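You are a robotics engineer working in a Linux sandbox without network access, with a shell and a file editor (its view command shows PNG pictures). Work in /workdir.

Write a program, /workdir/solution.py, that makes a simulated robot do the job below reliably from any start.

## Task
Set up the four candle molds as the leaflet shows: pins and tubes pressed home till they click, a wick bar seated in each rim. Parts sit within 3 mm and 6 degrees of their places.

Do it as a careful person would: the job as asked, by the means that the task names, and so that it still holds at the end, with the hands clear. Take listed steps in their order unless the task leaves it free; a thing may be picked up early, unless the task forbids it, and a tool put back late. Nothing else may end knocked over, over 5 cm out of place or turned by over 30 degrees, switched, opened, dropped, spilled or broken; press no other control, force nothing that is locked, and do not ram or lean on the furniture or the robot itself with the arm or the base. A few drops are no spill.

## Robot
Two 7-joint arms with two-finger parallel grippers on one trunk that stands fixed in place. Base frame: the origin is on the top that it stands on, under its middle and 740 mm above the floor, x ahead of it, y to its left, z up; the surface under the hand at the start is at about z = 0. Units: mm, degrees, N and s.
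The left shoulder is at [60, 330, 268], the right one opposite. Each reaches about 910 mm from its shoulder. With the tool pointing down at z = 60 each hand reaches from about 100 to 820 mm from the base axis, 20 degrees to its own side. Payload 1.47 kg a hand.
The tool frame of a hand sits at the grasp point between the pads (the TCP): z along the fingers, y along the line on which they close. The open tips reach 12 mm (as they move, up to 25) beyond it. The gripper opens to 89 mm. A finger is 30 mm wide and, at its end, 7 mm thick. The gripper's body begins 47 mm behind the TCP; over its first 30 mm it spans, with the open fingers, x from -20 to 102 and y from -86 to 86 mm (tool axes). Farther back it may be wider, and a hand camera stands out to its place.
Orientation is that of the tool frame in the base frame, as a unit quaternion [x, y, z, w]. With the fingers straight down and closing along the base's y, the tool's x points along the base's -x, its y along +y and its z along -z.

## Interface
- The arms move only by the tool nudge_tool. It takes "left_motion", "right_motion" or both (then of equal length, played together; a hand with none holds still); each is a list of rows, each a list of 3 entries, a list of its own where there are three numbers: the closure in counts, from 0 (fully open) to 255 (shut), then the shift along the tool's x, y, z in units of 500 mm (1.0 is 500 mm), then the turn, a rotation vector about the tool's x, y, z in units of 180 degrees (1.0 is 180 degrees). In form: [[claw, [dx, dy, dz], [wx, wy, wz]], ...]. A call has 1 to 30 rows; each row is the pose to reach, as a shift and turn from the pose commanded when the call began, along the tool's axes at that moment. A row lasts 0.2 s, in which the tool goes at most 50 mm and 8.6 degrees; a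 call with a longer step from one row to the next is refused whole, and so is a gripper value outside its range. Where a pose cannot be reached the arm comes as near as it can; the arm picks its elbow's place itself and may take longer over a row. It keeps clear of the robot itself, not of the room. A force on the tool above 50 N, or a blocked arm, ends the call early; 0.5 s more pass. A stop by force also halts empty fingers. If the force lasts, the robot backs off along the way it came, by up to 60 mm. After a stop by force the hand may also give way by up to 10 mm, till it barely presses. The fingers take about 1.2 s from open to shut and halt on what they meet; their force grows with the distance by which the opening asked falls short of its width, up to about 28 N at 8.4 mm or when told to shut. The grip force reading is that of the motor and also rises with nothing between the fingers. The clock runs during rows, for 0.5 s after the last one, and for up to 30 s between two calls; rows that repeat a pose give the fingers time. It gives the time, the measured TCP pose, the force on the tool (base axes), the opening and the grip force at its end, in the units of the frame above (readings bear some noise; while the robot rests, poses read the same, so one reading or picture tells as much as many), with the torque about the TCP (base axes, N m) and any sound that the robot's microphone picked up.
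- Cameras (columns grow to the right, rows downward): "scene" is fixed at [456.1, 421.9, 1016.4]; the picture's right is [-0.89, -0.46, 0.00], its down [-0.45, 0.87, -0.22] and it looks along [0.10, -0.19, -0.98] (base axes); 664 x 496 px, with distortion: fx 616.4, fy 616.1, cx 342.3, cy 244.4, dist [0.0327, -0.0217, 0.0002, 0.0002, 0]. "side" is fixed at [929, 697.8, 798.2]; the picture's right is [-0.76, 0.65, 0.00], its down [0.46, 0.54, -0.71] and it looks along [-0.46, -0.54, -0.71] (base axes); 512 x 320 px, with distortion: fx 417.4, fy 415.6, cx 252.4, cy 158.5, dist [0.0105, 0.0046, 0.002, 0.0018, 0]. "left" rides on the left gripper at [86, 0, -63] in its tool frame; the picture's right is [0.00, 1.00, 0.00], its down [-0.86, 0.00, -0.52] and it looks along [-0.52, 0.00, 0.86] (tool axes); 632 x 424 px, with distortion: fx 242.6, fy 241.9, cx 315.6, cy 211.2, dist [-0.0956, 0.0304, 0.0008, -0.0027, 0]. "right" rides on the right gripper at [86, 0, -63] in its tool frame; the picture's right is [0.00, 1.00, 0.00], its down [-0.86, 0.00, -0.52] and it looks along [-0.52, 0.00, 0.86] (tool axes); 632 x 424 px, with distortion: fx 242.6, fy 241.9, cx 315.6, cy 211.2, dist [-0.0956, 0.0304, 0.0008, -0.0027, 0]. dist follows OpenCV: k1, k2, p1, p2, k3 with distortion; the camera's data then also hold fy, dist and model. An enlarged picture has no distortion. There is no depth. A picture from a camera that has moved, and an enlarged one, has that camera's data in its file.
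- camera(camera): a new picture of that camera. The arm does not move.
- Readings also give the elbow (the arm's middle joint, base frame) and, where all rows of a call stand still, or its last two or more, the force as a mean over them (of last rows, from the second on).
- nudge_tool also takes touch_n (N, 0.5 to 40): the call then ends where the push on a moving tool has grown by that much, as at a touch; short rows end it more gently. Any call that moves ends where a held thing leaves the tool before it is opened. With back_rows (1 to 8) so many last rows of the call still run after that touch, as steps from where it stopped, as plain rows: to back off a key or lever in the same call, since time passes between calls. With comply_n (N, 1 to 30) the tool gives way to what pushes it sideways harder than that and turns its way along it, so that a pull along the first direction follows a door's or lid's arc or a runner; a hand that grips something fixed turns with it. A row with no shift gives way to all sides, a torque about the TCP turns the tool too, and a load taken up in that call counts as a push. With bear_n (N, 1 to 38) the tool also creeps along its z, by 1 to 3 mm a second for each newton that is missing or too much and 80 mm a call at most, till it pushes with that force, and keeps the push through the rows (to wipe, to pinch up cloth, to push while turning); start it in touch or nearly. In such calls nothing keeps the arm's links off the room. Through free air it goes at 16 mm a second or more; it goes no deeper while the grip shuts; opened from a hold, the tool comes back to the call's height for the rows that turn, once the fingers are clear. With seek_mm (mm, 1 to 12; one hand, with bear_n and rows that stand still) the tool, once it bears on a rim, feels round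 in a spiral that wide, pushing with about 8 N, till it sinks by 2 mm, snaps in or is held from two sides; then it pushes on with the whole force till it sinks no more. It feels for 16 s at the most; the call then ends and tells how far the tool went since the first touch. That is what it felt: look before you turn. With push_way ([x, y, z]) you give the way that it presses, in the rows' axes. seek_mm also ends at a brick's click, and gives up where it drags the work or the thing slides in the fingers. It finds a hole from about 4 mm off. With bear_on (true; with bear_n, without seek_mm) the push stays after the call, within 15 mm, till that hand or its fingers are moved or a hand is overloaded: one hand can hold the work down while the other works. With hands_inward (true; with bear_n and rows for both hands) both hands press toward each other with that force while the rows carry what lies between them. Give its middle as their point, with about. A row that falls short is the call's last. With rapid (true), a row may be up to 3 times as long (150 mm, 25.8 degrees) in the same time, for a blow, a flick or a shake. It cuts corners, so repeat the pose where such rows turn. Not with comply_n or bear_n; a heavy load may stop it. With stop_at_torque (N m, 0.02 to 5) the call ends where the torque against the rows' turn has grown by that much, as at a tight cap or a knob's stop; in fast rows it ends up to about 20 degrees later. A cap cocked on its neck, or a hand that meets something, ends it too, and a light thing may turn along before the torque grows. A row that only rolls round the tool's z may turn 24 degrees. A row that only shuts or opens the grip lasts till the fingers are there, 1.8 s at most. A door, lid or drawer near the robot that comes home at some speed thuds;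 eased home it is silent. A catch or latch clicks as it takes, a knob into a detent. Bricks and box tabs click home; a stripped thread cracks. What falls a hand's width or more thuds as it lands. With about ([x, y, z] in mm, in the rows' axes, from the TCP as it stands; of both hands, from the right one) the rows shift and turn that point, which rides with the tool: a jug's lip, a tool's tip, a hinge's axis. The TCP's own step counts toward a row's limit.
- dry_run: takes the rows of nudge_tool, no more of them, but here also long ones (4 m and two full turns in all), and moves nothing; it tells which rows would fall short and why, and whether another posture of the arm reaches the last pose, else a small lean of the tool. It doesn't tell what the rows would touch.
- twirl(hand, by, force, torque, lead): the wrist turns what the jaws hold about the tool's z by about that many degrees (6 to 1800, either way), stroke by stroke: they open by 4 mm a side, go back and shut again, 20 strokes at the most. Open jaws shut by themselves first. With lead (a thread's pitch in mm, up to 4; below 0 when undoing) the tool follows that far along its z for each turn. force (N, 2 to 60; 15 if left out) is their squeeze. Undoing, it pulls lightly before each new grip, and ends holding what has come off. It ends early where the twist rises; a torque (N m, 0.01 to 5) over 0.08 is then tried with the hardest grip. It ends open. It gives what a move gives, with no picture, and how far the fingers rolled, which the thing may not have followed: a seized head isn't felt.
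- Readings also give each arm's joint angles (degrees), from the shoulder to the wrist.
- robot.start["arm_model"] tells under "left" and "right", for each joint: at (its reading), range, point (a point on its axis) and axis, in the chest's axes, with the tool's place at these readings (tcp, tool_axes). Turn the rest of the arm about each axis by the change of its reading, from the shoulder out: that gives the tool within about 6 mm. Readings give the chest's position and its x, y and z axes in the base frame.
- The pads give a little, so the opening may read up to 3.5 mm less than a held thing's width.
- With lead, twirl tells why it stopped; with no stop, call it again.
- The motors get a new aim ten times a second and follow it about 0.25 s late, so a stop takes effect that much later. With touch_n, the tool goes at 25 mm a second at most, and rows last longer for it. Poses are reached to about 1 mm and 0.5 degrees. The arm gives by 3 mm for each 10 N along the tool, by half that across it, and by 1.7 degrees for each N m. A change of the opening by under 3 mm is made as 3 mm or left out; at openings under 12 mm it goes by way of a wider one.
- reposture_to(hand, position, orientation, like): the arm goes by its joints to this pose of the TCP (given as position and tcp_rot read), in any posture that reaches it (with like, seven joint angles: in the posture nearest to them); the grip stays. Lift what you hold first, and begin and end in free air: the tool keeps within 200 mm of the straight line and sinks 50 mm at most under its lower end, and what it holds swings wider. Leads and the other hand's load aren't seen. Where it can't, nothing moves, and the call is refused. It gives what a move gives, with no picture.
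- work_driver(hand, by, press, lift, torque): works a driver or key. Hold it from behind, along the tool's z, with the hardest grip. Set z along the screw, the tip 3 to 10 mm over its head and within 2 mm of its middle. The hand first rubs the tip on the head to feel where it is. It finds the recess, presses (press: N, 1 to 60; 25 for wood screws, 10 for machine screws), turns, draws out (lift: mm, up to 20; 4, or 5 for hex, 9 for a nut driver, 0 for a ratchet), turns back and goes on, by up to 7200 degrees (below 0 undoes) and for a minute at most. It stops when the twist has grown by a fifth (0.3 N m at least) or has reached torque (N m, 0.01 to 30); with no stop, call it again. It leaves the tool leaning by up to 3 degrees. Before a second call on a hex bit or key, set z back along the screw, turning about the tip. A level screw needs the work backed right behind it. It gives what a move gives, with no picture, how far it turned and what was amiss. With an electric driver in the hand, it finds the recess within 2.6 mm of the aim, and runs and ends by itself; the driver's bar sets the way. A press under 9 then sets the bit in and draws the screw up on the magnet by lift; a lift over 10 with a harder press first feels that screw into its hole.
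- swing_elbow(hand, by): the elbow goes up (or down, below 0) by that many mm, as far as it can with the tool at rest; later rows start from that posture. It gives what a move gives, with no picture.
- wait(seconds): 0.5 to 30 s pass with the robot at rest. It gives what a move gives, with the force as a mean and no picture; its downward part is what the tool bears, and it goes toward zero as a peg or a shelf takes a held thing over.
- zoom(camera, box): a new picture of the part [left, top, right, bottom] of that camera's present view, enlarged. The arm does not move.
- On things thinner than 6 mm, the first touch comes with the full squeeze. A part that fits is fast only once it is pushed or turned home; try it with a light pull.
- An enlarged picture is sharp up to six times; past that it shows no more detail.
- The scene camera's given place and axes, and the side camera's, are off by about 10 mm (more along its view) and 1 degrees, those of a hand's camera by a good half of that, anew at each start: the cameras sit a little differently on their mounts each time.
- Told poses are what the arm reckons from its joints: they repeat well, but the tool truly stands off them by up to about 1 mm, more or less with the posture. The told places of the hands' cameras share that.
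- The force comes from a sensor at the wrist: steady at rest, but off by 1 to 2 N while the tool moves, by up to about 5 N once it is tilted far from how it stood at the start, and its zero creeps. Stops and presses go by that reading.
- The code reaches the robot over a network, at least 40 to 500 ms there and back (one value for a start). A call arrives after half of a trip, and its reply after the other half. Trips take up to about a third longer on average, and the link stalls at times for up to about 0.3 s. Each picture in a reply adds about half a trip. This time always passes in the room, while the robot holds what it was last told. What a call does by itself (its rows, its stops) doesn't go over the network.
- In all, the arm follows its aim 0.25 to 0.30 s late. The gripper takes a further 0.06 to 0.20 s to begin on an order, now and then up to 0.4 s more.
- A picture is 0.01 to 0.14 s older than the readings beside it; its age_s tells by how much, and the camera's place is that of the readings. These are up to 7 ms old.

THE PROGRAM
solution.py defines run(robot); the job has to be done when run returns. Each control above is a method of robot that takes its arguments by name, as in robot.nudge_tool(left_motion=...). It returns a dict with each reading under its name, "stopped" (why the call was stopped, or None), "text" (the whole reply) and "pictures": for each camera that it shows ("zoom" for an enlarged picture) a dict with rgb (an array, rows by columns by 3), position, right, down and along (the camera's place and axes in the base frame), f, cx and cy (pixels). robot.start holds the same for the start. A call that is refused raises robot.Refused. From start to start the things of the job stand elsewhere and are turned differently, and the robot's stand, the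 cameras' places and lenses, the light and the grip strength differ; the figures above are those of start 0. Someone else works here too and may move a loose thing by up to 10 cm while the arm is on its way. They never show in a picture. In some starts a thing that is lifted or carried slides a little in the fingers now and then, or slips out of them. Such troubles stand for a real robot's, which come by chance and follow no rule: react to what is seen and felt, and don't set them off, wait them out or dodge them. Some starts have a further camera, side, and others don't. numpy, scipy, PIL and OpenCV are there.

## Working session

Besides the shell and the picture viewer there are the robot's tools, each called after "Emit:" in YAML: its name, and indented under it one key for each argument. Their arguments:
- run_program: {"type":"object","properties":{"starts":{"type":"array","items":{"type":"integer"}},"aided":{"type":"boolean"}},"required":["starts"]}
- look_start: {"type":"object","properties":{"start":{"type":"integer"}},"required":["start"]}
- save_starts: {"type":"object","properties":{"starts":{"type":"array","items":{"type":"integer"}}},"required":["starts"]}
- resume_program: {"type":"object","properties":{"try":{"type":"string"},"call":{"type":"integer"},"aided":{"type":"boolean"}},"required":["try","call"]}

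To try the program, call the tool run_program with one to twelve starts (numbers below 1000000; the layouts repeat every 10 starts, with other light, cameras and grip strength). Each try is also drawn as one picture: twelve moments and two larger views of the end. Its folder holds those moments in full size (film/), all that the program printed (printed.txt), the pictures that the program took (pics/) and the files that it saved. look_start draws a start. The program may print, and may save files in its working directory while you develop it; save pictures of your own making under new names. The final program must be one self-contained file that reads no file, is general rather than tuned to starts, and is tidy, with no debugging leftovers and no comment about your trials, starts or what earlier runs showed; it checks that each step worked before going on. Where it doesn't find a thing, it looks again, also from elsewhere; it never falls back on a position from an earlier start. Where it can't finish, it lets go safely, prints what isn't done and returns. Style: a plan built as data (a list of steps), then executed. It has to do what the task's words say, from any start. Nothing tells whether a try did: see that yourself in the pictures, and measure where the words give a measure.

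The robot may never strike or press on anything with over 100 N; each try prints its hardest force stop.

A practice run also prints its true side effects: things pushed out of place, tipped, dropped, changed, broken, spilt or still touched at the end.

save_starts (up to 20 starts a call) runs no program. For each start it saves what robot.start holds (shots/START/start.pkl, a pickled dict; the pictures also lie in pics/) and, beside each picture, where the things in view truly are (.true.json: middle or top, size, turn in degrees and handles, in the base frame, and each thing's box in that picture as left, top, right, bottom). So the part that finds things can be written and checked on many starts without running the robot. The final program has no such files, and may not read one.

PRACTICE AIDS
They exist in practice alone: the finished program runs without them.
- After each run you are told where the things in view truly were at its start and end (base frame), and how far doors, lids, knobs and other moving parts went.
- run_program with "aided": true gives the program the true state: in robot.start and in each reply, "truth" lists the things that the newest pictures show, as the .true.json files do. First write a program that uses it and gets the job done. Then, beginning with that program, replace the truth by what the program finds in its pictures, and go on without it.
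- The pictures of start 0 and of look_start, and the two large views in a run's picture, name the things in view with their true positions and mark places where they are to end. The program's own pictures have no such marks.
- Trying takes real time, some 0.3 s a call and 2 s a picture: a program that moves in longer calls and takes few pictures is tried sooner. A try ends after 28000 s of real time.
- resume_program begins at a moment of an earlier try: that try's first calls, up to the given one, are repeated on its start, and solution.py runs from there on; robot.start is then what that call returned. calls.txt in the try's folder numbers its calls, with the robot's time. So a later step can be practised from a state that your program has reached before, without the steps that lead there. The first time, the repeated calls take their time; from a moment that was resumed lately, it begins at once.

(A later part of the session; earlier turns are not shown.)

```bash
cd /workdir; cat dev/src/25_finding.py dev/src/50_bench.py
```

```text
# ---------------------------------------------------------------- finding things

def face_fit(views, colour, face, poses, spread):
    """The pose, starting from the given ones, at which a flat face has a colour and its surround lacks it."""
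    thin = face.half.argmin()
    grid = np.insert(np.array(list(itertools.product(np.linspace(-1, 1, 9), repeat=2))), thin, 0, axis=1)
    border = grid[np.abs(grid).max(1) == 1]
    inside = place(face.pose, np.vstack([grid * (face.half - 12), border * (face.half - 12)]))
    outside = place(face.pose, np.vstack([border * (face.half + 12), border * (face.half + 40)]))
    points = np.vstack([inside, outside])
    weights = np.r_[np.full(len(inside), 1 / len(inside)), np.full(len(outside), -0.6 / len(outside))]
    for narrowing in (1, 0.5, 0.25, 0.1):
        poses = np.concatenate([displaced(pose, RANDOM.normal(size=(40, 6)) * spread * narrowing) for pose in poses])
        placed, merit = place(poses, points), 0
        for view in views:
            pixels = view.project(placed)
            seen = view.sample(view.open, pixels)
            merit = merit + ((view.sample(view.colour(colour), pixels) - 0.5) * seen) @ weights
        poses = poses[np.argsort(-merit)[:8]]
    return poses[0], merit.max()


def find_layout(views):
    """The rough poses of the board, the rack and the leaflet, or None where the views do not show them."""
    guesses = Patch(views, shift(500), (600, 800)).oblongs("green", MAT_TOP, 12, 760, 300, 1)
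    if not guesses:
        return None
    board, merit = face_fit(views, "green", BOARD.solids[0], [raised(guesses[0], -MAT_TOP)] * 8, [40, 40, 0, 0, 0, 8])
    plate = box((0, 0, PLATE_TOP), (320, 90, 0))
    rack, _ = face_fit(views, "grey", plate, [board @ shift(y=side) for side in (50, -50) * 4], [20, 20, 0, 0, 0, 4])
    if (inverse(board) @ rack)[1, 3] > 0:
        board, rack = board @ turn("z", 180), rack @ turn("z", 180)
    guesses = [board @ shift(along, -310) for along in range(-250, 251, 25)]
    leaflet, _ = face_fit(views, "grey", LEAFLET.solids[0], guesses, [30, 30, 0, 0, 0, 13])
    return (board, rack, leaflet) if merit > 0.5 else None


def calibrate(views, shape, rack):
    """The correction of a hand camera's told pose, and the rack's pose, that reconcile all its views."""
    fitted = [(view, *fit(shape, rack, [view], [9, 9, 4, 0.7, 0.7, 2])) for view in views]
    fitted = [(view, pose) for view, pose, score in fitted if score > 0.3]
    if len(fitted) < 4:
        raise Setback("the rack is not seen clearly enough to gauge the camera")
    prior = np.array([6, 6, 6, 1, 1, 1, 30, 30, 0.05, 0.02, 0.02, 5])
    change = np.zeros(12)

    def apply(values):
        for view in views:
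            view.fix = displaced(np.eye(4), values[:6])
        return displaced(rack, values[6:])

    def errors(values):
        pose = apply(values)
        return np.concatenate([misfit(pose) for misfit in misfits] + [values / prior * 2])

    for reach in (2, 3, 2, 1.5):
        misfits = [outline.match(pose, reach) for view, pose in fitted for outline in outlines(shape, pose, [view])]
        change = least_squares(errors, change, loss="soft_l1", f_scale=0.4, x_scale=prior).x
        fitted = [(view, apply(change)) for view, _ in fitted]
    for view in views:
        del view.open
    return views[0].fix, apply(change)


def level_axes(thing):
    """Axes along a lying thing, across it and up; the base's own for a rod that stands."""
    along = thing.pose[:3, 0 if thing.shape is BAR else 2]
    if abs(along[2]) > 0.8:
        return np.eye(3)
    across = np.cross([0, 0, 1], along) / np.hypot(*along[:2])
    return np.c_[along, across, np.cross(along, across)]


def standing(thing):
    return thing.shape is not BAR and abs(thing.pose[2, 2]) > 0.8


def refit(thing, views, along, across, sink, tilt, others=(), tries=4):
    """Fits a resting thing that may be off by so many mm along, across and in height, and so many degrees in tilt."""
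    spin = 8.0 if thing.shape is not PIN else 3.0
    turns = (tilt, tilt, 0) if standing(thing) else (2 * tilt if thing.shape is BAR else 0, min(tilt, spin), spin)
    return fit(thing.shape, thing.pose, views, [along, across, sink, *turns], others, level_axes(thing), tries)


def likeness(thing, views, others):
    """How well the views show a thing: mostly by its edges, and by its colour where that is its own."""
    drawn = outlines(thing.shape, thing.pose, views, others)
    edges = float(agreement(drawn, thing.pose))
    if drawn and thing.shape is PIN:
        head = place(thing.pose, np.outer([50, 52, 54, 56], (0, 0, 1)))
        red = max(each.view.sample(each.view.colour("red"), each.view.project(head)).mean() for each in drawn)
        return edges + min(red, 0.5) / 2 - 0.17
    if standing(thing) or not drawn:
        return edges
    colour = "yellow" if thing.shape is BAR else "grey"
    return 0.7 * edges + 0.3 * np.mean([outline.contrast(thing.pose, colour) for outline in drawn])


def tip_slip(view, pin):
    """How far a held pin's tip lies off its expected place, along the tool's x and y: where its dark stripe ends."""
    axes, along = view.tool[:3, :3], np.arange(-15.5, 16)
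    line = place(pin, np.outer(along - PIN.length / 2 - 2.5, (0, 0, 1)))
    slips = np.array(list(itertools.product(np.arange(-26, 14, 0.25), np.arange(-6, 6, 0.25))))
    middle, left, right = (np.log(25 + view.sample(view.rgb[..., 2], view.project(
        ((slips + (0, aside)) @ axes[:, :2].T)[:, None] + line))) for aside in (0, 3, -3))
    merit = np.clip((np.minimum(left, right) - middle) / 0.25, 0, 1) @ np.sign(along) / 16
    log('tip merit', merit.max().round(2))
    if merit.max() < 0.4:
        raise Setback("the tip of the pin is not in sight")
    return slips[merit > merit.max() - 0.08].mean(0)


def peaks(image, size, least, count):
    """The flat indices of the highest local maxima."""
    found = np.flatnonzero((image == ndimage.maximum_filter(image, size)) & (image > least))
    return found[np.argsort(-image.ravel()[found])][:count]


class Patch:
    """A level rectangle to search in some views. others are the known solids, table the top that is seen under it."""

    def __init__(self, views, pose, half, others=(), table=None):
        self.views, self.pose, self.half, self.table = views, pose, half, table
        self.others = [solid.grown(4) if solid.half[0] < 3 else solid for solid in others]

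    def grid(self, height, cell):
        x, y = np.meshgrid(*(np.arange(-size, size + 1, cell) for size in self.half))
        return place(raised(self.pose, height), np.dstack([x, y, 0 * x]))

    def painted(self, colour, points):
        """For each point, how much of a colour the views show there, and whether any of them shows it."""
        total, count = np.zeros((2, *points.shape[:-1]), "f4")
        for view in self.views:
            shown = view.shows(points, self.others)
            if self.table:
                shown &= self.table.distance(view.eye + (points - view.eye) / (1 - points[..., 2:] / view.eye[2])) < 1
            total[shown] += view.sample(view.colour(colour), view.project(points[shown]))
            count += shown
        return np.stack([total / np.maximum(count, 1), np.minimum(count, 1)], -1)

    def oblongs(self, colour, height, cell, length, width, count):
        """The poses, x along the length, of the best oblongs of a colour."""
        points = self.grid(height, cell)
        painted = self.painted(colour, points)
        reach = round((np.hypot(length, width) / 2 + 3 + width / 5) / cell)
        x, y = np.meshgrid(*[np.arange(-reach, reach + 1) * cell] * 2)
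        angles, responses = np.arange(0, 180, 12), []
        for angle in np.radians(angles):
            beyond = np.maximum(np.abs(x * np.cos(angle) + y * np.sin(angle)) - length / 2,
                                np.abs(y * np.cos(angle) - x * np.sin(angle)) - width / 2)
            inside, rim = (cv2.filter2D(painted, -1, zone / zone.sum(), borderType=cv2.BORDER_CONSTANT)
                           for zone in (beyond < 0, (beyond > 2) & (beyond < 3 + width / 5)))
            responses.append(inside[..., 0] / (0.4 + 0.6 * inside[..., 1]) - 0.8 * rim[..., 0] / (rim[..., 1] + 0.01))
        best, which = np.max(responses, 0), np.argmax(responses, 0).ravel()
        return [frame(points.reshape(-1, 3)[i], self.pose[:3, :3]) @ turn("z", angles[which[i]])
                for i in peaks(best, round(width * 0.8 / cell), 0.2, count)]

    def rims(self, shape, count):
        """The poses of standing tubes whose rims the views seem to show."""
        middles = self.grid(MAT_TOP + shape.length, 2.5)
        angle = np.radians(np.arange(0, 360, 20))
        ring, way = np.c_[np.cos(angle), np.sin(angle), 0 * angle], np.c_[-np.sin(angle), np.cos(angle), 0 * angle]
        total, seen = np.zeros((2, *middles.shape[:-1]))
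        for view in self.views:
            shown = view.shows(middles, self.others)
            points = middles[shown][:, None] + ring * 21.5
            pixels = view.project(points)
            blur = max(1.5, round(view.scale(self.pose[:3, 3])))
            total[shown] += view.edginess(pixels, view.project(points + way) - pixels, blur).mean(1)
            seen += shown
        return [shift(*middles.reshape(-1, 3)[i] - (0, 0, shape.length / 2))
                for i in peaks(total / np.maximum(seen, 1), 15, 0.2, count)]

    def afloat(self, shape, poses):
        """How far lying things are from resting on the table or the known solids with both of their halves."""
        balls = load_balls(shape, np.eye(4), 21)
        centres, radius = place(poses, balls[:, :3]), {PIN: 2, BAR: 7}.get(shape, TUBE_RADIUS)
        gaps = np.minimum(gap(centres[..., None, :], radius, self.others), centres[..., 2] - radius)
        return np.maximum(np.maximum(gaps[..., :11].min(-1), gaps[..., 10:].min(-1)), -gaps.min(-1))

    def rods(self, count):
        """The poses of fallen pins: from small red spots, the ways in which the views show a resting brass rod."""
        ways = (turn("z", np.arange(0, 360, 1.5))[:, None] @ turn("y", np.arange(55, 126, 2.5))).reshape(-1, 4, 4)
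        found = []
        for height in range(2, 60, 8):
            points = self.grid(height, 2)
            red = self.painted("red", points)[..., 0]
            spots = ndimage.gaussian_filter(red, 1) - 3 * ndimage.gaussian_filter(red, 5)
            for head in points.reshape(-1, 3)[peaks(spots, 9, 0.05, 6)]:
                poses = frame(head) @ ways @ shift(z=4.5 - PIN.length / 2)
                shaft, merit = place(poses, np.outer(np.linspace(-55, 45, 21), (0, 0, 1))), 0
                for view in self.views:
                    pixels = view.project(shaft)
                    edges = view.edginess(pixels, pixels[:, -1:] - pixels[:, :1], 1.5)
                    merit = merit + (edges * view.sample(view.colour("wood"), pixels)).mean(1)
                best = np.argsort(-merit)[:200]
                merit = merit[best] - np.maximum(self.afloat(PIN, poses[best]) - 4, 0) / 20
                found.append((merit.max(), poses[best[merit.argmax()]]))
        return [pose for _, pose in sorted(found, key=lambda entry: -entry[0])[:count]]

    def guesses(self, shape, count, heights):
        if shape is PIN:
            return self.rods(count)
        if shape is BAR:
            spots = [spot for height in heights for spot in self.oblongs("yellow", height + 8, 2, 56, BAR_WIDTH, count)]
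            return [spot @ shift(z=-2) @ turn("x", roll) for spot in spots for roll in (0, 90, -90, 180)]
        spots = [spot for height in heights for spot in self.oblongs("grey", height + 24, 3, shape.length, 46, count)]
        return [spot @ shift(z=-2) @ turn("y", 90) for spot in spots] + self.rims(shape, min(count, 4))

    def fitted(self, thing):
        """Fits a guess to the nearest views and returns its likeness."""
        near = sorted(self.views, key=lambda view: -view.scale(thing.middle))
        near = [outline.view for outline in outlines(thing.shape, thing.pose, near, self.others)][:4]
        if standing(thing):
            plays = [(2.5, 2.5, 0.5, 1.5) if thing.shape is PIN else (4, 4, 1.5, 0.5)]
        else:
            plays = [(10, 5, 3, 6) if thing.shape in TUBES else (3, 3, 3, 6), (2, 2, 1.5, 3)]
        for play in plays:
            thing.pose, score = refit(thing, near, *play, self.others, 3)
            if score < 0.2:
                return 0.0
        afloat = 0 if standing(thing) else self.afloat(thing.shape, thing.pose)
        return likeness(thing, near, self.others) - max(afloat - 6, 0) / 30

    def detect(self, shapes, count, hints=(), heights=(MAT_TOP,)):
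        """Things of those shapes that rest at about those heights or as hinted, with their likeness, best first."""
        things = [*hints, *(Thing(shape, pose) for shape in shapes for pose in self.guesses(shape, count, heights))]
        kept, taken = [], [solid for solid in self.others if solid.half[0] > 7]
        for thing, score in sorted([(thing, self.fitted(thing)) for thing in things], key=lambda item: -item[1]):
            core, room = thing.middle, 12 * (thing.shape in TUBES)
            if room and not standing(thing):
                core, room = core + np.outer((-20, 0, 20), thing.pose[:3, 2]), 18
            if score > 0.25 and all(solid.distance(core).min() > room for solid in taken):
                kept.append((thing, score))
                taken += [solid.grown(5 * (thing.shape not in TUBES)) for solid in thing.solids]
        return kept


def table_top(views, board):
    """The table as far as it reaches in front of the board: to where its wood gives way to the floor."""
    patch = Patch(views, board @ shift(y=260), (380, 100))
    painted = patch.painted("wood", patch.grid(0, 4)).sum(1)
    wood = painted[:, 0] / (painted[:, 1] + 1)
    drop = wood[:-4] - wood[4:]
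    edge = 166 + 4 * (drop.argmax() if drop.max() > 0.2 else len(drop))
    return box((0, edge - 1000, 0), (4000, 2000, 20)).at(board)


# ---------------------------------------------------------------- the bench

SURROUNDINGS = [box((0, 0, -500), (6000, 6000, 1000)), cylinder(70, 0, 1200), box((-540, 0, 100), (1000, 3000, 200))]
LIKELY = 0.46


class Bench:
    """What the robot knows of the things on the table, and how it gets about among them."""

    def __init__(self, robot):
        self.link = Link(robot)
        self.hands = [Hand(self.link, side) for side in ("left", "right")]
        self.board = self.rack = self.leaflet = self.table = self.main = self.latest = None
        self.parts = [Thing(shape, np.eye(4), lost=True) for shape in (PIN,) * 4 + TUBES * 2 + (BAR,) * 4]
        self.charted, self.unseen, self.misses = False, [box((900, 0, 140), (1300, 2400, 280))], []

    def other(self, hand):
        return self.hands[hand is self.hands[0]]

    def lost(self, *shapes):
        return [part for part in self.parts if part.lost and (part.shape in shapes or not shapes)]

    def inside(self, slot, *shapes):
        return next((part for part in self.parts if part.slot == slot and part.shape in shapes), None)

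    def seat(self, shape, slot):
        """Where a part of a shape belongs in a mold."""
        height = self.inside(slot, *TUBES).shape.length + 3 if shape is BAR else shape.length / 2
        return self.rack.pose @ shift(SLOTS[slot], 0, PLATE_TOP + height)

    def molds(self):
        """The room that the finished molds take."""
        return [solid.at(self.rack.pose) for u, tube in zip(SLOTS, (SHORT, TALL, TALL, SHORT))
                for solid in (cylinder(28, 0, PLATE_TOP + tube.length + 10, u), cylinder(4, 0, PIN_TOP, u))]

    def solids(self, *ignored):
        """The solids of the furniture of the job and of all parts but the ignored and the held."""
        if not self.board:
            return []
        ignored += tuple(hand.load for hand in self.hands)
        things = [self.board, self.rack] + [part for part in self.parts if part not in ignored and not part.lost]
        return [solid for thing in things for solid in thing.solids] + self.leaflet.solids

    def obstacles(self, hand, *ignored):
        solids = self.solids(*ignored)
        if solids:
            solids[-1] = solids[-1].grown(4 if self.charted else 20)
        if solids and (self.lost() or not self.charted):
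            solids.append(box((0, 0, 70), (860, 400, 140)).at(self.board.pose))
        near = [cube for cube in self.other(hand).body() if norm(cube.pose[:3, 3] - hand.arm.shoulder) < 1000]
        return SURROUNDINGS + self.unseen + solids + near

    def reaches(self, hand, options, obstacles, hover=0.0, enough=6):
        """Yields, best first, the options (cost, tool pose, tool balls, ...) that the hand can come down to from
        hover above them, each with the posture up there."""
        arm, now, found = hand.arm, hand.posture, []
        low, high = arm.swing(now, obstacles)
        for option in sorted(options, key=lambda option: option[0]):
            cost, pose, balls = option[:3]
            while len(found) >= enough or found and cost > found[0][0]:
                yield found.pop(0)[1:]
            postures = arm.postures(pose)
            postures = postures[(low < postures[:, 0]) & (postures[:, 0] < high)]
            if not len(postures) or gap(place(pose, balls[:, :3]), balls[:, 3], obstacles) < 1:
                continue
            effort = (norm((postures - now) * (1, 1, 1, 1, 0.8, 0.8, 0.5), axis=1) / 100
                      + norm((postures - EASY_POSTURE) * (0.6, 0.3, 0.6, 0, 0.6, 0.3, 0.2), axis=1) / 100
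                      + np.maximum(20 - arm.slack(postures), 0) / 15)
            order = np.argsort(effort)
            order = np.r_[order[:24], order[24::4]]
            postures, effort = postures[order], effort[order]
            room = arm.clearance(postures, balls, obstacles)
            postures, effort, room = postures[room > 1], effort[room > 1], room[room > 1]
            if hover and len(postures):
                for height in (hover / 2, hover):
                    postures, reached = arm.follow(postures, raised(pose, height), 2)
                    above = np.where(reached, arm.clearance(postures, balls, obstacles), -1)
                    room = np.minimum(room, above)
                effort = effort + np.maximum(20 - above, 0) / 20
            if (room > 1).any():
                total = np.where(room > 1, cost + effort + np.maximum(8 - room, 0) / 8, np.inf)
                found = sorted(found + [(total.min(), option, postures[total.argmin()])], key=lambda entry: entry[0])
        yield from (entry[1:] for entry in found)

    def reach(self, *arguments, **options):
        return next(self.reaches(*arguments, **options), None)

    def go(self, hand, posture):
        """Brings a hand to a posture, after the other hand has made way."""
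        self.park(self.other(hand))
        hand.travel(posture, self.obstacles(hand))

    def park(self, hand):
        posture = np.array([65 * hand.arm.outward, -35, 0, 125, 0, 90, 0]) * hand.arm.signs
        if np.abs(hand.posture - posture).max() > 10:
            hand.travel(posture, self.obstacles(hand))

    def view_from(self, hand, point, distance, wanted):
        """Points a hand's camera at a point. wanted(tilt, bearing) is the cost of looking from that side."""
        balls, options = hand.tool_balls() if hand.load else hand_balls(88), []
        for tilt, bearing, farther in itertools.product((-25, -10, 5, 20, 35), range(0, 360, 15), (0, 50, 110)):
            camera = frame(point) @ turn("z", bearing + 90) @ turn("x", 180 + tilt) @ shift(z=-distance - farther)
            if not any(solid.hides(point[None], camera[:3, 3], 10)[0] for solid in self.leaflet.solids):
                pose = camera @ turn("x", -8) @ inverse(hand.mount)
                options.append((wanted(tilt, bearing) + farther / 70, pose, balls, tilt, bearing))
        self.park(self.other(hand))
        choice = self.reach(hand, options, [solid.grown(12) for solid in self.obstacles(hand)], enough=12)
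        if not choice:
            raise Setback("no place to look from")
        self.go(hand, choice[1])
        if not hand.load:
            hand.set_opening(88)
        return choice[0][3:]

    def find_layout(self):
        """The rough layout from the first pictures, or from new ones with the arms out of the way."""
        pictures = self.link.robot.start["pictures"]
        for attempt in range(2 if self.board else 0, 3):
            if attempt:
                for hand in self.hands:
                    self.park(hand) if attempt > 1 else hand.move(raised(hand.pose, 120))
                pictures = {name: self.link.call("camera", camera=name)["pictures"][name] for name in pictures}
            views = []
            for name, picture in pictures.items():
                blockers = [solid for hand in self.hands for solid in (
                    [solid.at(hand.pose) for solid in hand_solids(hand.opening)] if name == hand.side else hand.body())]
                views.append(View(picture, blockers=blockers))
            layout = find_layout(views)
            if layout:
                self.board, self.rack, self.leaflet = map(Thing, (BOARD, RACK, LEAFLET), layout)
                self.main = self.main or min(self.hands, key=lambda hand: norm(hand.arm.shoulder - self.rack.middle))
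                self.unseen = []
                return
        raise Setback("the work board is not in sight")

    def overview(self):
        """Pictures of the whole board from high up, and a slanting one of the pins in their block."""
        views = []
        for u, v, distance, tilt in ((260, 20, 380, 0), (0, 20, 380, 0), (-260, 20, 380, 0), (-275, -84, 280, 35)):
            views += self.views_of(self.main, (self.board.pose @ shift(u, v))[:3, 3], distance, [tilt])
        return views

    def views_of(self, hand, point, distance, tilts):
        """Pictures of a point, at about those tilts and each from another side."""
        views, sides = [], []
        for tilt_wanted in tilts:
            def wanted(tilt, bearing):
                apart = min([abs((bearing - side + 180) % 360 - 180) for side in sides] + [75])
                return abs(tilt - tilt_wanted) / 15 - apart / 15

            sides.append(self.view_from(hand, point, distance, wanted)[1])
            views.append(hand.look())
        return views

    def gauge_camera(self, hand, views=()):
        """Looks at the rack from several sides to learn where it is and how the camera truly sits on the hand."""
        views = [*views, *self.views_of(hand, self.rack.middle + (0, 0, BASE_TOP), 200, (5, 35, -25, 35, 5, -25))]
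        seated = [part for part in self.parts if part.slot is not None]
        built = Shape("rack", RACK.spacing, *RACK.solids, *(
            solid.at(inverse(self.rack.pose) @ self.seat(part.shape, part.slot))
            for part in seated for solid in part.shape.solids))
        hand.fix, self.rack.pose = calibrate(views, built, self.rack.pose)
        hand.calibrated = True
        for part in seated:
            part.pose = self.seat(part.shape, part.slot)
        return views

    def survey(self):
        """Finds the board, the rack, the leaflet and the parts."""
        self.charted = False
        self.find_layout()
        views = self.gauge_camera(self.main, self.overview())
        board, rack, leaflet = self.board, self.rack, self.leaflet
        board.pose, _ = fit(BOARD, rack.pose @ shift(y=50), views, [6, 6, 0, 0, 0, 1.5], rack.solids + leaflet.solids)
        rough, _ = face_fit(views, "grey", LEAFLET.solids[0], [leaflet.pose] * 8, [15, 15, 0, 0, 0, 3])
        leaflet.pose, _ = fit(LEAFLET, rough, views, [5, 5, 0, 0, 0, 1])
        self.table, self.charted = self.table or table_top(views, board.pose), True
        for part in self.parts:
            if part.slot is None and all(part is not hand.load for hand in self.hands):
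                part.pose, part.lost = board.pose, True
        self.claim(views, board.pose, (480, 240), False)
        log(show(board), show(rack), show(leaflet), self.main.side, 'fix', difference(np.eye(4), self.main.fix).round(2).tolist())

    def berths(self, family):
        """The holes and molds in which parts of a family may rest without being seated."""
        if PIN in family:
            poses = [self.board.pose @ shift(u, v, MAT_TOP + PIN.length / 2) for u, v in PIN_HOLES]
            poses += [self.seat(PIN, slot) @ shift(z=-52) @ way @ shift(z=53) for slot in range(4)
                      if not self.inside(slot, PIN) for way in (UPRIGHT, *turn("z", range(0, 360, 60)) @ turn("y", 6))]
            known = [part.middle for part in self.parts if part.shape is PIN and not part.lost]
            return [Thing(PIN, pose) for pose in poses if all(norm(pose[:3, 3] - middle) > 15 for middle in known)]
        below = TUBES if BAR in family else (PIN,)
        slots = [slot for slot in range(4) if self.inside(slot, *below) and not self.inside(slot, *family)]
        ways = [turn("z", yaw) for yaw in range(0, 180, 20)] if BAR in family else [shift(z=1), shift(z=12)]
        return [Thing(shape, self.seat(shape, slot) @ way) for shape in family for slot in slots for way in ways]

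    def claim(self, views, area, half, fallen):
        """Takes what the views show in a rectangle for the parts that are lost, which may have fallen on others."""
        for family in ((PIN,), TUBES, (BAR,)):
            lost = self.lost(*family)
            if lost:
                patch = Patch(views, area, half, self.solids(), self.table)
                found = patch.detect(family if fallen or PIN not in family else (), 16 if family is TUBES else 7,
                                     self.berths(family), (MAT_TOP, PLATE_TOP + 4)[:1 + fallen])
                for part, (thing, score) in zip(lost, found):
                    log('claim', show(thing), round(score, 2))
                    if score > LIKELY and len(outlines(thing.shape, thing.pose, views, patch.others)) > 1:
                        self.parts[self.parts.index(part)] = thing
                    else:
                        part.pose = thing.pose

    def search(self):
        """Looks for the lost parts: where they were last or seem to be, then all over the table."""
        sweep = [(self.board.pose @ shift(u, v))[:3, 3] for v in (70, -130) for u in (0, 200, -200, 380, -380)]
        visited = []
        while self.lost():
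            spots = [spot[:2] for spot in [part.middle for part in self.lost()] * (len(visited) < 12) + sweep
                     if all(norm(spot[:2] - other) > 60 for other in visited)]
            if not spots:
                raise Setback(f"a {self.lost()[0].shape.name} is nowhere to be seen")
            visited.append(spots[0])
            with suppress(Setback):
                views = self.views_of(self.main, np.r_[spots[0], MAT_TOP], 280, (10, 30))
                self.claim(views, shift(*spots[0]), (190, 190), True)

    def locate(self, hand, part):
        """Takes a close look at a part from where the hand is."""
        patch = Patch([hand.look(part.corners, 25)], shift(*part.middle[:2]), (70, 70), self.solids(part), self.table)
        family = {PIN: (), BAR: (BAR,)}.get(part.shape, TUBES)
        for thing, score in patch.detect(family, 2, [Thing(part.shape, part.pose)]):
            log('locate', show(thing), round(score, 2), 'moved', thing.middle - part.middle)
            if score > LIKELY and norm(thing.middle - part.middle) < 45:
                swapped = part.shape in TUBES and thing.pose[:3, 2] @ part.pose[:3, 2] < -0.5
                part.shape, part.pose = thing.shape, thing.pose @ (DOWNWARD if swapped else UPRIGHT)
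                return
        part.lost = True
        raise Setback(f"the {part.shape.name} is not where it was")
```

```bash
cd /workdir; cat dev/src/30_arm.py dev/src/40_hand.py dev/src/45_grasps.py dev/src/90_run.py
```

```text
# ---------------------------------------------------------------- the arm's model

LOWEST = np.array([-175.0, -116, -175, -3, -175, -95, -175])
HIGHEST = np.array([175.0, 118, 175, 181, 175, 178, 175])
EASY_POSTURE = np.array([0.0, 0, 0, 90, 0, 70, 0])
LINK_OFFSETS = np.array([[0, 0, 0], [0, 0, 0], [52.5, 0, 293], [-77.5, 0, 342.5],
                         [0, 0, 0], [-76, 0, 97], [0, 0, 149.8]])
# Balls that cover the left arm's links: joint, x, y, z, radius. The right arm is its mirror image.
LINK_BALLS = np.array([
    (0, 0, 0, -205, 60), (0, 0, 0, -135, 58), (0, 0, 0, -65, 60), (0, 0, 5, 0, 58),
    (1, 0, -45, 0, 56), (1, 0, -84, 0, 52), (1, 0, -86, 60, 46), (1, 0, -75, 115, 46), (1, 0, -10, 145, 52),
    (2, 0, 0, 195, 48), (2, 25, -10, 245, 44), (2, 52.5, -10, 293, 50),
    (3, 0, 30, 0, 48), (3, 0, 68, 0, 46), (3, -35, 68, 45, 44), (3, -65, 62, 90, 44), (3, -77.5, 5, 105, 48),
    (4, 0, 0, -170, 46), (4, 0, 30, -110, 34), (4, 0, 58, -55, 34), (4, 0, 55, 0, 42),
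    (5, 0, -5, 0, 44), (5, -40, 0, 0, 44), (5, -76, 0, -20, 46), (5, -76, 0, 30, 44), (5, -76, 0, 85, 46)])
FINGER_BALLS = 12


def fingertip(opening):
    """How far the tips reach beyond the TCP."""
    return float(np.interp(opening, [0, 25, 46, 60, 75, 89], [24.3, 24.5, 23, 20.5, 17, 12]))


def hand_balls(opening, closed=None):
    """Balls that cover the gripper, in the tool frame, pads first; with the tips as long as they get in closing."""
    tip, half = fingertip(closed or opening), opening / 2
    pads = [ball for x, y in itertools.product((1, -1), (1, -1)) for ball in (
        (11 * x, y * (half + 4.5), tip - 4.5, 4.7), (8 * x, y * (half + 8), tip - 17, 8.5),
        (8 * x, y * (half + 8), tip - 33, 8.5))]
    body = [ball for y in (1, -1) for ball in (
        (0, y * (half + 14), tip - 52, 16), (0, y * (half / 2 + 47), tip - 80, 19),
        (0, y * 22, -82, 34), (0, y * 22, -120, 36))]
    return np.array(pads + body + [(-45, 0, -98, 24), (96, 0, -85, 27), (55, 0, -112, 15)])


def hand_solids(opening):
    """What of the gripper gets into its own camera's view, in the tool frame."""
    tip, half = fingertip(opening), opening / 2
    fingers = [solid for y in (1, -1) for solid in (
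        box((0, y * (half + 5), tip - 21), (32, 10, 44)), box((0, y * (half + 10), tip - 30), (30, 16, 46)),
        box((0, y * (half + 22), tip - 62), (32, 34, 48)), box((0, y * (half / 2 + 45), tip - 80), (34, 56, 44)))]
    return fingers + [box((0, 0, -100), (60, 120, 108))]


def load_balls(shape, grip, count=5):
    """Balls that cover a held part, in the tool frame."""
    half = shape.solids[0].half
    axis, radius = (0, 10.0) if shape is BAR else (2, half[0] + 2)
    along = np.linspace(-1, 1, count)[:, None] * (half[axis] - 0.4 * radius) * np.eye(3)[axis]
    return np.c_[place(grip, along), np.full(count, radius)]


def gap(balls, radii, obstacles):
    """The least distance between each set of balls and the obstacles, counted up to 60 mm."""
    least = np.full(balls.shape[:-1], 60.0)
    radii = np.broadcast_to(radii, least.shape)
    bottom = balls[..., 2] - radii
    for solid in obstacles:
        low = bottom < solid.top + 30
        least[low] = np.minimum(least[low], solid.distance(balls[low]) - radii[low])
    return least.min(-1)


class Arm:
    """The kinematics of one arm. Postures are arrays of seven joint readings."""

    def __init__(self, side):
        self.outward = 1 if side == "left" else -1
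        self.shoulder = np.array([60.0, 330.0 * self.outward, 268.0])
        self.signs = np.array([-1.0, 1, -1, 1, -1, 1, -1]) if side == "left" else np.ones(7)

    def frames(self, postures):
        """The frames of the seven joints, then the tool's."""
        angles, pose, frames = np.asarray(postures) * self.signs, frame(self.shoulder), []
        for joint, offset in enumerate(LINK_OFFSETS):
            frames.append(pose @ turn("zy"[joint % 2], angles[..., joint]))
            pose = frames[-1] @ frame(offset)
        return np.stack(frames + [pose @ turn("z", 180)], -3)

    def tool(self, postures):
        return self.frames(postures)[..., 7, :, :]

    def postures(self, pose):
        """The postures that put the tool at a pose, for each few degrees of the last joint."""
        last = np.arange(-171.0, 172, 3) * self.signs[6]
        wrist = pose @ turn("z", 180) @ frame(-LINK_OFFSETS[6]) @ turn("z", -last) @ frame(-LINK_OFFSETS[5])
        reach = wrist[:, :3, 3] - self.shoulder
        upper, lower = LINK_OFFSETS[2], LINK_OFFSETS[3]
        bend = ((reach ** 2).sum(1) - upper @ upper - lower @ lower) / (2 * norm(upper) * norm(lower))
        near = np.abs(bend) <= 1
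        last, wrist, reach = last[near], wrist[near, :3, :3], reach[near]
        fourth = np.degrees(np.arccos(bend[near]) + np.arctan2(*upper[::2]) - np.arctan2(*lower[::2]))
        span = upper + turn("y", fourth)[:, :3, :3] @ lower
        slant = np.degrees(np.arctan2(span[:, 0], span[:, 2]))
        reach = reach / norm(reach, axis=1, keepdims=True)
        hinge = (wrist[:, :, 1] * reach).sum(1)
        across = wrist[:, :, 1] - hinge[:, None] * reach
        size = norm(across, axis=1) + 1e-9
        across, swing = across / size[:, None], -hinge / (np.tan(np.radians(fourth - slant)) * size)
        found = []
        for elbow, shoulder in itertools.product((1, -1), (1, -1)):
            sideways = elbow * np.sqrt(np.clip(1 - swing ** 2, 0, 1))
            x = swing[:, None] * across + sideways[:, None] * np.cross(reach, across)
            third = np.stack([x, np.cross(reach, x), reach], -1) @ turn("y", -slant)[:, :3, :3]
            rest = (third @ turn("y", fourth)[:, :3, :3]).swapaxes(1, 2) @ wrist
            angles = np.degrees([
                np.arctan2(shoulder * third[:, 1, 2], shoulder * third[:, 0, 2]),
                shoulder * np.arccos(np.clip(third[:, 2, 2], -1, 1)),
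                np.arctan2(shoulder * third[:, 2, 1], -shoulder * third[:, 2, 0]), np.radians(fourth),
                np.arctan2(-rest[:, 0, 1], rest[:, 1, 1]), np.arctan2(-rest[:, 2, 0], rest[:, 2, 2]),
                np.radians(last)]).T * self.signs
            found.append(angles[np.abs(swing) <= 1])
        found = np.vstack(found)
        return found[self.slack(found) > 0]

    @staticmethod
    def slack(postures):
        """How far the postures stay from the joints' limits, and from an elbow folded shut."""
        return np.minimum(np.minimum(postures - LOWEST, HIGHEST - postures).min(-1) - 4, 168 - postures[..., 3])

    def follow(self, postures, pose, steps=4):
        """The postures that a straight move of the tool to a pose ends in, and which of them get there."""
        for left in [*range(steps, 0, -1), 1, 1]:
            frames = self.frames(postures)
            tool, axes = frames[:, 7], np.stack([frames[:, j, :3, 2 - j % 2] for j in range(7)], 1)
            axes = axes * self.signs[:, None]
            jacobian = np.concatenate([np.cross(axes, tool[:, None, :3, 3] - frames[:, :7, :3, 3]), axes * 200], 2)
            spin = Rotation.from_matrix(pose[..., :3, :3] @ tool[:, :3, :3].swapaxes(1, 2)).as_rotvec()
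            error = np.c_[pose[..., :3, 3] - tool[:, :3, 3], spin * 200]
            effort = np.linalg.solve(jacobian.swapaxes(1, 2) @ jacobian + np.eye(6), error[..., None] / left)
            postures = postures + np.degrees(jacobian @ effort)[..., 0]
        return postures, (norm(error, axis=1) < 1) & (self.slack(postures) > 0)

    def balls(self, postures, tool_balls):
        frames = self.frames(postures)
        links = frames[..., LINK_BALLS[:, 0].astype(int), :3, :]
        offsets = LINK_BALLS[:, 1:4] * (1, self.outward, 1)
        centres = np.einsum("...ij,...j->...i", links[..., :3], offsets) + links[..., 3]
        return (np.concatenate([centres, place(frames[..., 7, :, :], tool_balls[:, :3])], -2),
                np.r_[LINK_BALLS[:, 4], tool_balls[:, 3]])

    def clearance(self, postures, tool_balls, obstacles):
        """The room to spare, after a margin that is widest for the forearm and none for the pads."""
        balls, radii = self.balls(postures, tool_balls)
        links = len(LINK_BALLS)
        margins = np.repeat([4, 10, 0, 4], [12, links - 12, FINGER_BALLS, len(tool_balls) - FINGER_BALLS])
        room = gap(balls[..., 4:, :], (radii + margins)[4:], obstacles)
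        for inner, outer in ((slice(0, 12), slice(19, None)), (slice(12, 19), slice(links + FINGER_BALLS, None))):
            apart = norm(balls[..., inner, None, :] - balls[..., None, outer, :], axis=-1)
            room = np.minimum(room, (apart - radii[inner, None] - radii[outer] - 12).min((-1, -2)))
        return room

    def swing(self, posture, obstacles):
        """The range through which the first joint can turn before the shoulder's housing meets something."""
        angles = np.arange(-180.0, 181, 3)
        balls, radii = self.balls(np.outer(np.r_[posture[0], angles], np.eye(7)[0]), np.zeros((0, 4)))
        room = gap(balls[:, 4:6], radii[4:6] + 20, obstacles)
        blocked = angles[room[1:] < min(room[0] - 3, 0)]
        return blocked[blocked < posture[0]].max(initial=-180), blocked[blocked > posture[0]].min(initial=180)

    def route(self, start, end, tool_balls, obstacles):
        """Postures that lead from start to end with straight, free lines between them."""
        ends = np.array([start, end])
        allowed = self.clearance(ends, tool_balls, obstacles) - 3

        def stretch(origin, target):
            """The postures along a line for as long as it is free, and whether that is all of it."""
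            postures = np.linspace(origin, target, int(np.abs(target - origin).max() / 2) + 2)
            away = np.abs(postures[:, None] - ends).max(2)
            least = np.minimum((allowed + 0.15 * away).min(1), 10)
            blocked = self.clearance(postures, tool_balls, obstacles) < least
            return (postures[:blocked.argmax()], False) if blocked.any() else (postures, True)

        def grow(tree, target):
            path = tree[norm([path[-1] - target for path in tree], axis=1).argmin()]
            postures, arrived = stretch(path[-1], target)
            tree += [path + [posture] for posture in postures[:0:-8][::-1]]
            return tree[-1], arrived

        if stretch(start, end)[1]:
            return [end]
        trees = [[start]], [[end]]
        for attempt in range(700):
            which = attempt % 2
            if attempt < 8:
                target = self.follow(ends[[which]], raised(self.tool(ends[which]), 30 + 25 * attempt), 8)[0][0]
            else:
                target = start + RANDOM.random() * (end - start) + RANDOM.normal(size=7) * min(10 + attempt / 2, 70)
            near, _ = grow(trees[which], np.clip(target, LOWEST + 5, HIGHEST - (5, 5, 5, 14, 5, 5, 5)))
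            far, joined = grow(trees[1 - which], near[-1])
            if joined:
                break
        else:
            raise Setback("no free way for the arm")
        path = (near + far[-2::-1])[::1 - 2 * which]
        for _ in range(4):
            dense = np.vstack([np.linspace(a, b, 5)[:-1] for a, b in zip(path, path[1:])] + [end])[::-1]
            path, index = [dense[0]], 0
            while index < len(dense) - 1:
                index = next((later for later in range(len(dense) - 1, index + 1, -1)
                              if stretch(dense[index], dense[later])[1]), index + 1)
                path.append(dense[index])
            end = path[-1]
        return path[1:]


# ---------------------------------------------------------------- moving and sensing

class Link:
    """The robot, with its latest readings and a count of the clicks that it has heard."""

    def __init__(self, robot):
        self.robot, self.readings, self.clicks = robot, robot.start, 0

    def call(self, control, **arguments):
        reply = getattr(self.robot, control)(**arguments)
        if "left_position" in reply:
            self.readings = reply
        heard = [line for line in reply["text"].splitlines() if line.startswith("heard")]
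        self.clicks += any("snap" in line or "click" in line for line in heard)
        return reply


class Hand:
    """One arm with its gripper and camera. load is the held part and grip its pose in the tool frame."""

    def __init__(self, link, side):
        self.link, self.side, self.arm = link, side, Arm(side)
        self.claw, self.load, self.grip, self.grasp = 0, None, None, None
        picture = link.robot.start["pictures"][side]
        self.first_view = View(picture)
        self.mount = inverse(self.pose) @ self.first_view.told
        self.fix, self.calibrated = np.eye(4), False

    def reading(self, name):
        return np.array(self.link.readings[f"{self.side}_{name}"], float)

    @property
    def pose(self):
        return frame(self.reading("position"), Rotation.from_quat(self.reading("tcp_rot")).as_matrix())

    @property
    def posture(self):
        return self.reading("joint angles")

    @property
    def opening(self):
        return float(self.reading("gripper_width"))

    def tool_balls(self):
        balls = hand_balls(self.opening)
        return np.vstack([balls, load_balls(self.load.shape, self.grip)]) if self.load else balls

    def body(self):
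        """The whole arm as cubes, for the other arm to avoid and for cameras to ignore."""
        centres, radii = self.arm.balls(self.posture, self.tool_balls()[FINGER_BALLS:])
        return [box(centre, [1.8 * radius] * 3) for centre, radius in zip(centres, radii)]

    def checked(self, reply):
        """Raises if the held part is gone or the hand ran into something; tells whether the call was stopped."""
        if self.load:
            self.load.pose = self.pose @ self.grip
            if self.opening < {PIN: 2.5, BAR: 8}.get(self.load.shape, 40):
                self.load.lost, self.load = True, None
                raise Setback("the part slipped out of the fingers")
        return bool(reply["stopped"])

    def nudge(self, change, step=20.0, rest=1, **options):
        """Shifts and turns the tool by a change given in base axes; tells whether it was stopped."""
        axes = self.pose[:3, :3]
        offset, spin = change[:3] @ axes, change[3:] @ axes
        count = int(np.clip(np.ceil(max(norm(offset) / step, norm(spin) / 6)), 1, 30 - rest))
        rows = [[self.claw, (offset * share / 500).tolist(), (spin * share / 180).tolist()]
                for share in np.minimum(np.arange(1, count + rest + 1) / count, 1)]
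        try:
            return self.checked(self.link.call("nudge_tool", **{f"{self.side}_motion": rows}, **options))
        except self.link.robot.Refused as refusal:
            raise Setback(f"a move was refused: {refusal}") from None

    def move(self, pose, step=20.0):
        """A straight move through free air."""
        for attempt in range(3):
            stopped = self.nudge(difference(self.pose, pose), step)
            if stopped and norm(self.reading("wrist_force")) > 15:
                break
            if not stopped and (attempt or norm(difference(self.pose, pose)[:3]) < 4):
                return
        raise Setback("the hand met something on its way")

    def settle(self, pose, within=0.3):
        """Takes out what the joints' friction leaves of the way to a pose."""
        for _ in range(4):
            error = difference(self.pose, pose)
            if norm(error[:2]) < within and abs(error[2]) < 1 and norm(error[3:]) < 0.3:
                return
            self.nudge(error, rest=2)

    def feel(self, pose, force=5.0, step=5.0):
        """A straight move that ends at a touch; tells whether it touched."""
        return self.nudge(difference(self.pose, pose), step, touch_n=force)

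    def bear(self, force):
        """Pushes along the fingers with a force, giving way sideways so that nothing is shoved aside."""
        self.nudge(np.zeros(6), rest=4, bear_n=force, comply_n=1)

    def set_opening(self, width):
        self.claw = round(np.interp(width, [0, 6, 18.9, 32.8, 44, 57.1, 72.1, 88.7],
                                    [255, 240, 200, 160, 128, 90, 50, 0]))
        for _ in range(2):
            if abs(self.opening - width) < 1.5 or not self.nudge(np.zeros(6), rest=0):
                return

    def release(self, width):
        part, self.load = self.load, None
        self.set_opening(width)
        return part

    def travel(self, end, obstacles):
        """Goes to a posture by the joints, in legs short enough for the arm to take them straight."""
        for corner in self.arm.route(self.posture, end, self.tool_balls(), obstacles):
            start = self.posture
            count = int(np.abs(corner - start).max() / 45) + 1
            for posture in np.linspace(start, corner, count + 1)[1:]:
                self.leg(posture)

    def leg(self, posture):
        pose, way = self.arm.tool(posture), np.abs(posture - self.posture).max()
        if way < 0.5:
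            return
        try:
            reply = self.link.call("reposture_to", hand=self.side, position=pose[:3, 3].tolist(), like=posture.tolist(),
                                   orientation=Rotation.from_matrix(pose[:3, :3]).as_quat().tolist())
        except self.link.robot.Refused:
            if way < 12:
                return self.move(pose)
            self.leg((self.posture + posture) / 2)
            if np.abs(posture - self.posture).max() > 0.8 * way:
                raise Setback("the arm does not take the planned way") from None
            return self.leg(posture)
        if self.checked(reply) and norm(difference(self.pose, pose)[:3]) > 5:
            raise Setback("the arm met something on its way")

    def look(self, around=None, margin=12.0):
        """A picture from rest; given points, an enlarged one of the part that holds them."""
        self.checked(self.link.call("wait", seconds=0.5))
        if around is None:
            picture = self.link.call("camera", camera=self.side)["pictures"][self.side]
        else:
            picture = self.link.call("zoom", camera=self.side, box=self.window(around, margin))["pictures"]["zoom"]
        view = View(picture, self.fix, [solid.at(self.pose) for solid in hand_solids(self.opening)])
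        view.tool, view.told = self.pose, self.pose @ self.mount
        return view

    def window(self, points, margin):
        lens = self.first_view
        pixels = lens.project(place(lens.told @ inverse(self.pose @ self.mount @ self.fix), points))
        low, high = pixels.min(0) - margin, pixels.max(0) + margin
        half = np.clip(((high - low) / lens.size).max(), 0.2, 1) * lens.size / 2
        middle = np.clip((low + high) / 2, half, lens.size - half)
        return np.r_[np.ceil(middle - half), np.floor(middle + half)].astype(int).tolist()

    def gauge_load(self, view):
        """Corrects the grip by where a view shows the held part, which may have slid between the pads."""
        shape, expected = self.load.shape, view.tool @ self.grip
        if shape is PIN:
            x, y = tip_slip(view, expected)
            log('tip', round(x, 1), round(y, 1))
            self.grip = shift(y=y) @ turn("y", np.degrees(x / 107)) @ self.grip
            return
        pose, score = max((fit(shape, expected, [view], [4 * wide, 1, 3 * wide, 0.7, 4 * wide, 0.7],
                               axes=view.tool[:3, :3]) for wide in (1, 2.5)), key=lambda result: result[1])
        log('in hand', (difference(expected, pose).reshape(2, 3) @ view.tool[:3, :3]).ravel(), round(score, 2))
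        if score > 0.35:
            self.grip = inverse(view.tool) @ pose


# ---------------------------------------------------------------- ways to take hold

# grip is the part's pose in the tool frame once the fingers are shut, widths the range that they then read.
# attitude is how the part can be put down again; with a direct grasp it can go straight into a mold.
Grasp = namedtuple("Grasp", "cost pose balls opening widths grip attitude direct")


def hang(shape, grip, attitude, balls):
    """How far the part, and how far the hand, reach below the part's middle in an attitude."""
    part = -min(solid.at(attitude).bottom for solid in shape.solids)
    return part, (balls[:, 3] - place(attitude @ inverse(grip), balls[:, :3])[:, 2]).max()


def top_grasps(part):
    """Grasps on a standing pin or tube."""
    rod = part.pose @ turn("x", 180 * (part.pose[2, 2] < 0))
    top = part.shape.length / 2
    if part.shape is PIN:
        ways = [(0, 24, (2.5, 6), shift(z=top - 8))]
    else:
        ways = [(cost, opening, (43, 49), shift(z=top + 11.5)) for cost, opening in ((0, 68), (1, 56))]
        ways += [(2 + abs(tilt) / 30, 68, (43, 49), shift(z=top - 14) @ turn("y", tilt) @ shift(z=13))
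                 for tilt in (25, -25, 45, 60)]
    for cost, opening, widths, way in ways:
        balls = hand_balls(opening, widths[1])
        for yaw in range(0, 360, 15):
            yield Grasp(cost, rod @ turn("z", yaw) @ way @ DOWNWARD, balls, opening, widths,
                        inverse(way @ DOWNWARD), turn("y", -55 * (part.shape is PIN)), cost < 2)


def slanted_holds(shape):
    """Holds on a tube that lies along x: cost, place along it, tool pose there, grip, and whether it can stand."""
    half = shape.length / 2
    for (tilt, flip), offset, roll in itertools.product(
            [(52, 0), (44, 0), (60, 0), (66, 0), (36, 180), (28, 180), (20, 180), (20, 0), (0, 0)],
            (0, half - 24, half - 12, half - 4, 24 - half), (0, 15, -15)):
        way = turn("x", roll) @ turn("y", tilt) @ DOWNWARD @ turn("z", flip) @ shift(z=-13)
        grip = inverse(shift(offset) @ way) @ turn("y", 90)
        below, hand_below = hang(shape, grip, UPRIGHT, hand_balls(70, 46))
        stands = tilt + flip > 25 and hand_below < below - 5
        yield abs(tilt - 52) / 16 + abs(offset) / 20 + abs(roll) / 12 + 4 * (not stands), offset, way, grip, stands


def tube_grasps(part):
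    """Grasps on a lying tube: across it to stand it up, and by the ends of a short one to fetch it from afar."""
    level = frame(part.middle, level_axes(part))
    for (cost, offset, way, grip, stands), end, (skew, opening) in itertools.product(
            slanted_holds(part.shape), (0, 180),
            [(0, 70), (0, 58), (12, 78), (-12, 78), (24, 88), (-24, 88), (36, 88), (-36, 88)]):
        cost, attitude = cost + skew ** 2 / 160 + (opening < 60), UPRIGHT if stands else turn("y", 90)
        if end and part.overturned:
            cost, grip, attitude = cost + 8 * stands, grip @ DOWNWARD, turn("y", 270)
        yield Grasp(cost, level @ turn("z", end) @ shift(offset) @ turn("z", skew) @ way, hand_balls(opening, 46),
                    opening, (43, 49), grip, attitude, False)
    if part.shape is SHORT:
        for end, skew, tilt, back, opening in itertools.product(
                (90, 270), (0, 7, -7), range(-44, 69, 4), (10, 14, 18), (86, 76)):
            way = turn("y", tilt) @ DOWNWARD @ shift(z=-back)
            yield Grasp(4 + abs(skew) / 7 + abs(tilt - 30) / 40 + (back - 10) ** 2 / 20 + (opening < 80) / 2,
                        level @ turn("z", end + skew) @ way, hand_balls(opening, 60), opening, (56, 64),
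                        inverse(level @ turn("z", end) @ way) @ part.pose, frame(axes=part.pose[:3, :3]), False)


def laying_grasps(part):
    """Grasps on a tube that stands on the wrong end: slanted ones to lay it down, else ones to move it."""
    balls = hand_balls(70, 46)
    for cost, _, _, grip, stands in slanted_holds(part.shape):
        for yaw in range(0, 360 * stands, 20):
            yield Grasp(cost, part.pose @ DOWNWARD @ turn("z", yaw) @ inverse(grip), balls, 70, (43, 49),
                        grip @ DOWNWARD, turn("y", 270), False)
    for grasp in top_grasps(part):
        yield upside_down(grasp)._replace(cost=grasp.cost + 6)


def upside_down(grasp):
    return grasp._replace(grip=grasp.grip @ DOWNWARD, attitude=grasp.attitude @ DOWNWARD, direct=False)


def pin_grasps(part):
    """Grasps across a fallen pin, with the camera on the side of its head."""
    level = frame(part.middle, level_axes(part))
    for offset, beyond, opening in itertools.product((32, 15, 45, 0, -15), (8, 4, 0, -1.5), (18, 11)):
        pose = level @ shift(offset, 0, fingertip(opening) - beyond) @ turn("x", 180)
        yield Grasp(abs(offset - 32) / 20 - beyond / 10 + (opening < 15) / 2, pose, hand_balls(opening), opening,
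                    (2.5, 6), inverse(pose) @ part.pose, frame(axes=part.pose[:3, :3]), True)


def side_grasps(part):
    """Grasps across a bar that lies plug down. Those that are rolled against it make it follow the pads."""
    for flip, tilt, roll, along, height, opening in itertools.product(
            (0, 180), (0, 15, -15, 30, -30), (0, 18, -18), (0, 16, -16), (0, 2.5), (34, 25)):
        way = turn("z", flip) @ shift(along) @ turn("y", tilt) @ shift(z=24.3 + height + abs(tilt) / 6) @ DOWNWARD
        direct = not (tilt or roll or along)
        cost = (0 if direct else 2) + abs(tilt) / 20 + abs(roll) / 6 + abs(along) / 20 + height / 2 + (opening < 30)
        yield Grasp(cost, part.pose @ turn("x", roll) @ way, hand_balls(opening), opening, (16, 20), inverse(way),
                    UPRIGHT, direct)


def bar_grasps(part):
    """Grasps on a bar: across it, and by the ends to turn it plug down or to get it out of a tight place."""
    level = frame(part.middle, level_axes(part))
    _, across, up = part.pose[:3, 2] @ level[:3, :3]
    roll = np.degrees(np.arctan2(-across, up))
    if abs(roll) < 40:
        yield from side_grasps(part)
    swing = np.clip(roll, -80, 80)
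    attitude, height = turn("x", roll - swing), part.middle[2] - min(solid.bottom for solid in part.solids)
    for flip, slant, aside, spare, opening in itertools.product(
            (0, 180), (0, 10, -10, 22, -22, 35, -35), (0, 8, -8, 12, -12), (2.5, 5, 8), (74, 65)):
        tilt = np.radians(swing * 0.44 + slant)
        depth = (height - spare - 15 * abs(np.sin(tilt)) + aside * np.sin(tilt)) / np.cos(tilt)
        pose = (level @ turn("x", np.degrees(tilt)) @ shift(0, aside, fingertip(56) - depth)
                @ turn("z", 90 + flip) @ DOWNWARD)
        grip, balls = inverse(pose) @ part.pose, hand_balls(opening, 56)
        below, hand_below = hang(BAR, grip, attitude, balls)
        if depth > -4.5 and hand_below < below + 7:
            yield Grasp(3 + abs(slant) / 12 + abs(aside) / 10 + spare / 5 + (opening < 70), pose, balls, opening,
                        (53, 59), grip, attitude, False)


def grasps(part):
    if standing(part):
        return list(laying_grasps(part) if part.overturned and part.pose[2, 2] < 0 else top_grasps(part))
    return list({PIN: pin_grasps, BAR: bar_grasps}.get(part.shape, tube_grasps)(part))


# Each step: what it achieves, the action, and the action's arguments (a shape and the molds that are to get one).
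PLAN = [
    ("survey the work board", Job.survey, ()),
    ("find all parts", Job.search, ()),
    ("make all parts reachable", Job.clear, ()),
    *[(f"press pin {count} home", Job.fill, (PIN, (3, 2, 1, 0))) for count in (1, 2, 3, 4)],
    *[(f"press tall tube {count} home", Job.fill, (TALL, (1, 2))) for count in (1, 2)],
    *[(f"press short tube {count} home", Job.fill, (SHORT, (0, 3))) for count in (1, 2)],
    *[(f"seat wick bar {count}", Job.fill, (BAR, (3, 2, 1, 0))) for count in (1, 2, 3, 4)],
    ("check the finished molds", Job.review, ()),
]


def run(robot):
    job = Job(robot)
    for index, (_, action, arguments) in enumerate(PLAN):
        setback = job.perform(action, arguments)
        if setback:
            print(f"Stopped because {setback}. Not done: {'; '.join(step[0] for step in PLAN[index:])}.")
            break
    else:
        print("All four molds are set up.")
    job.withdraw()
```

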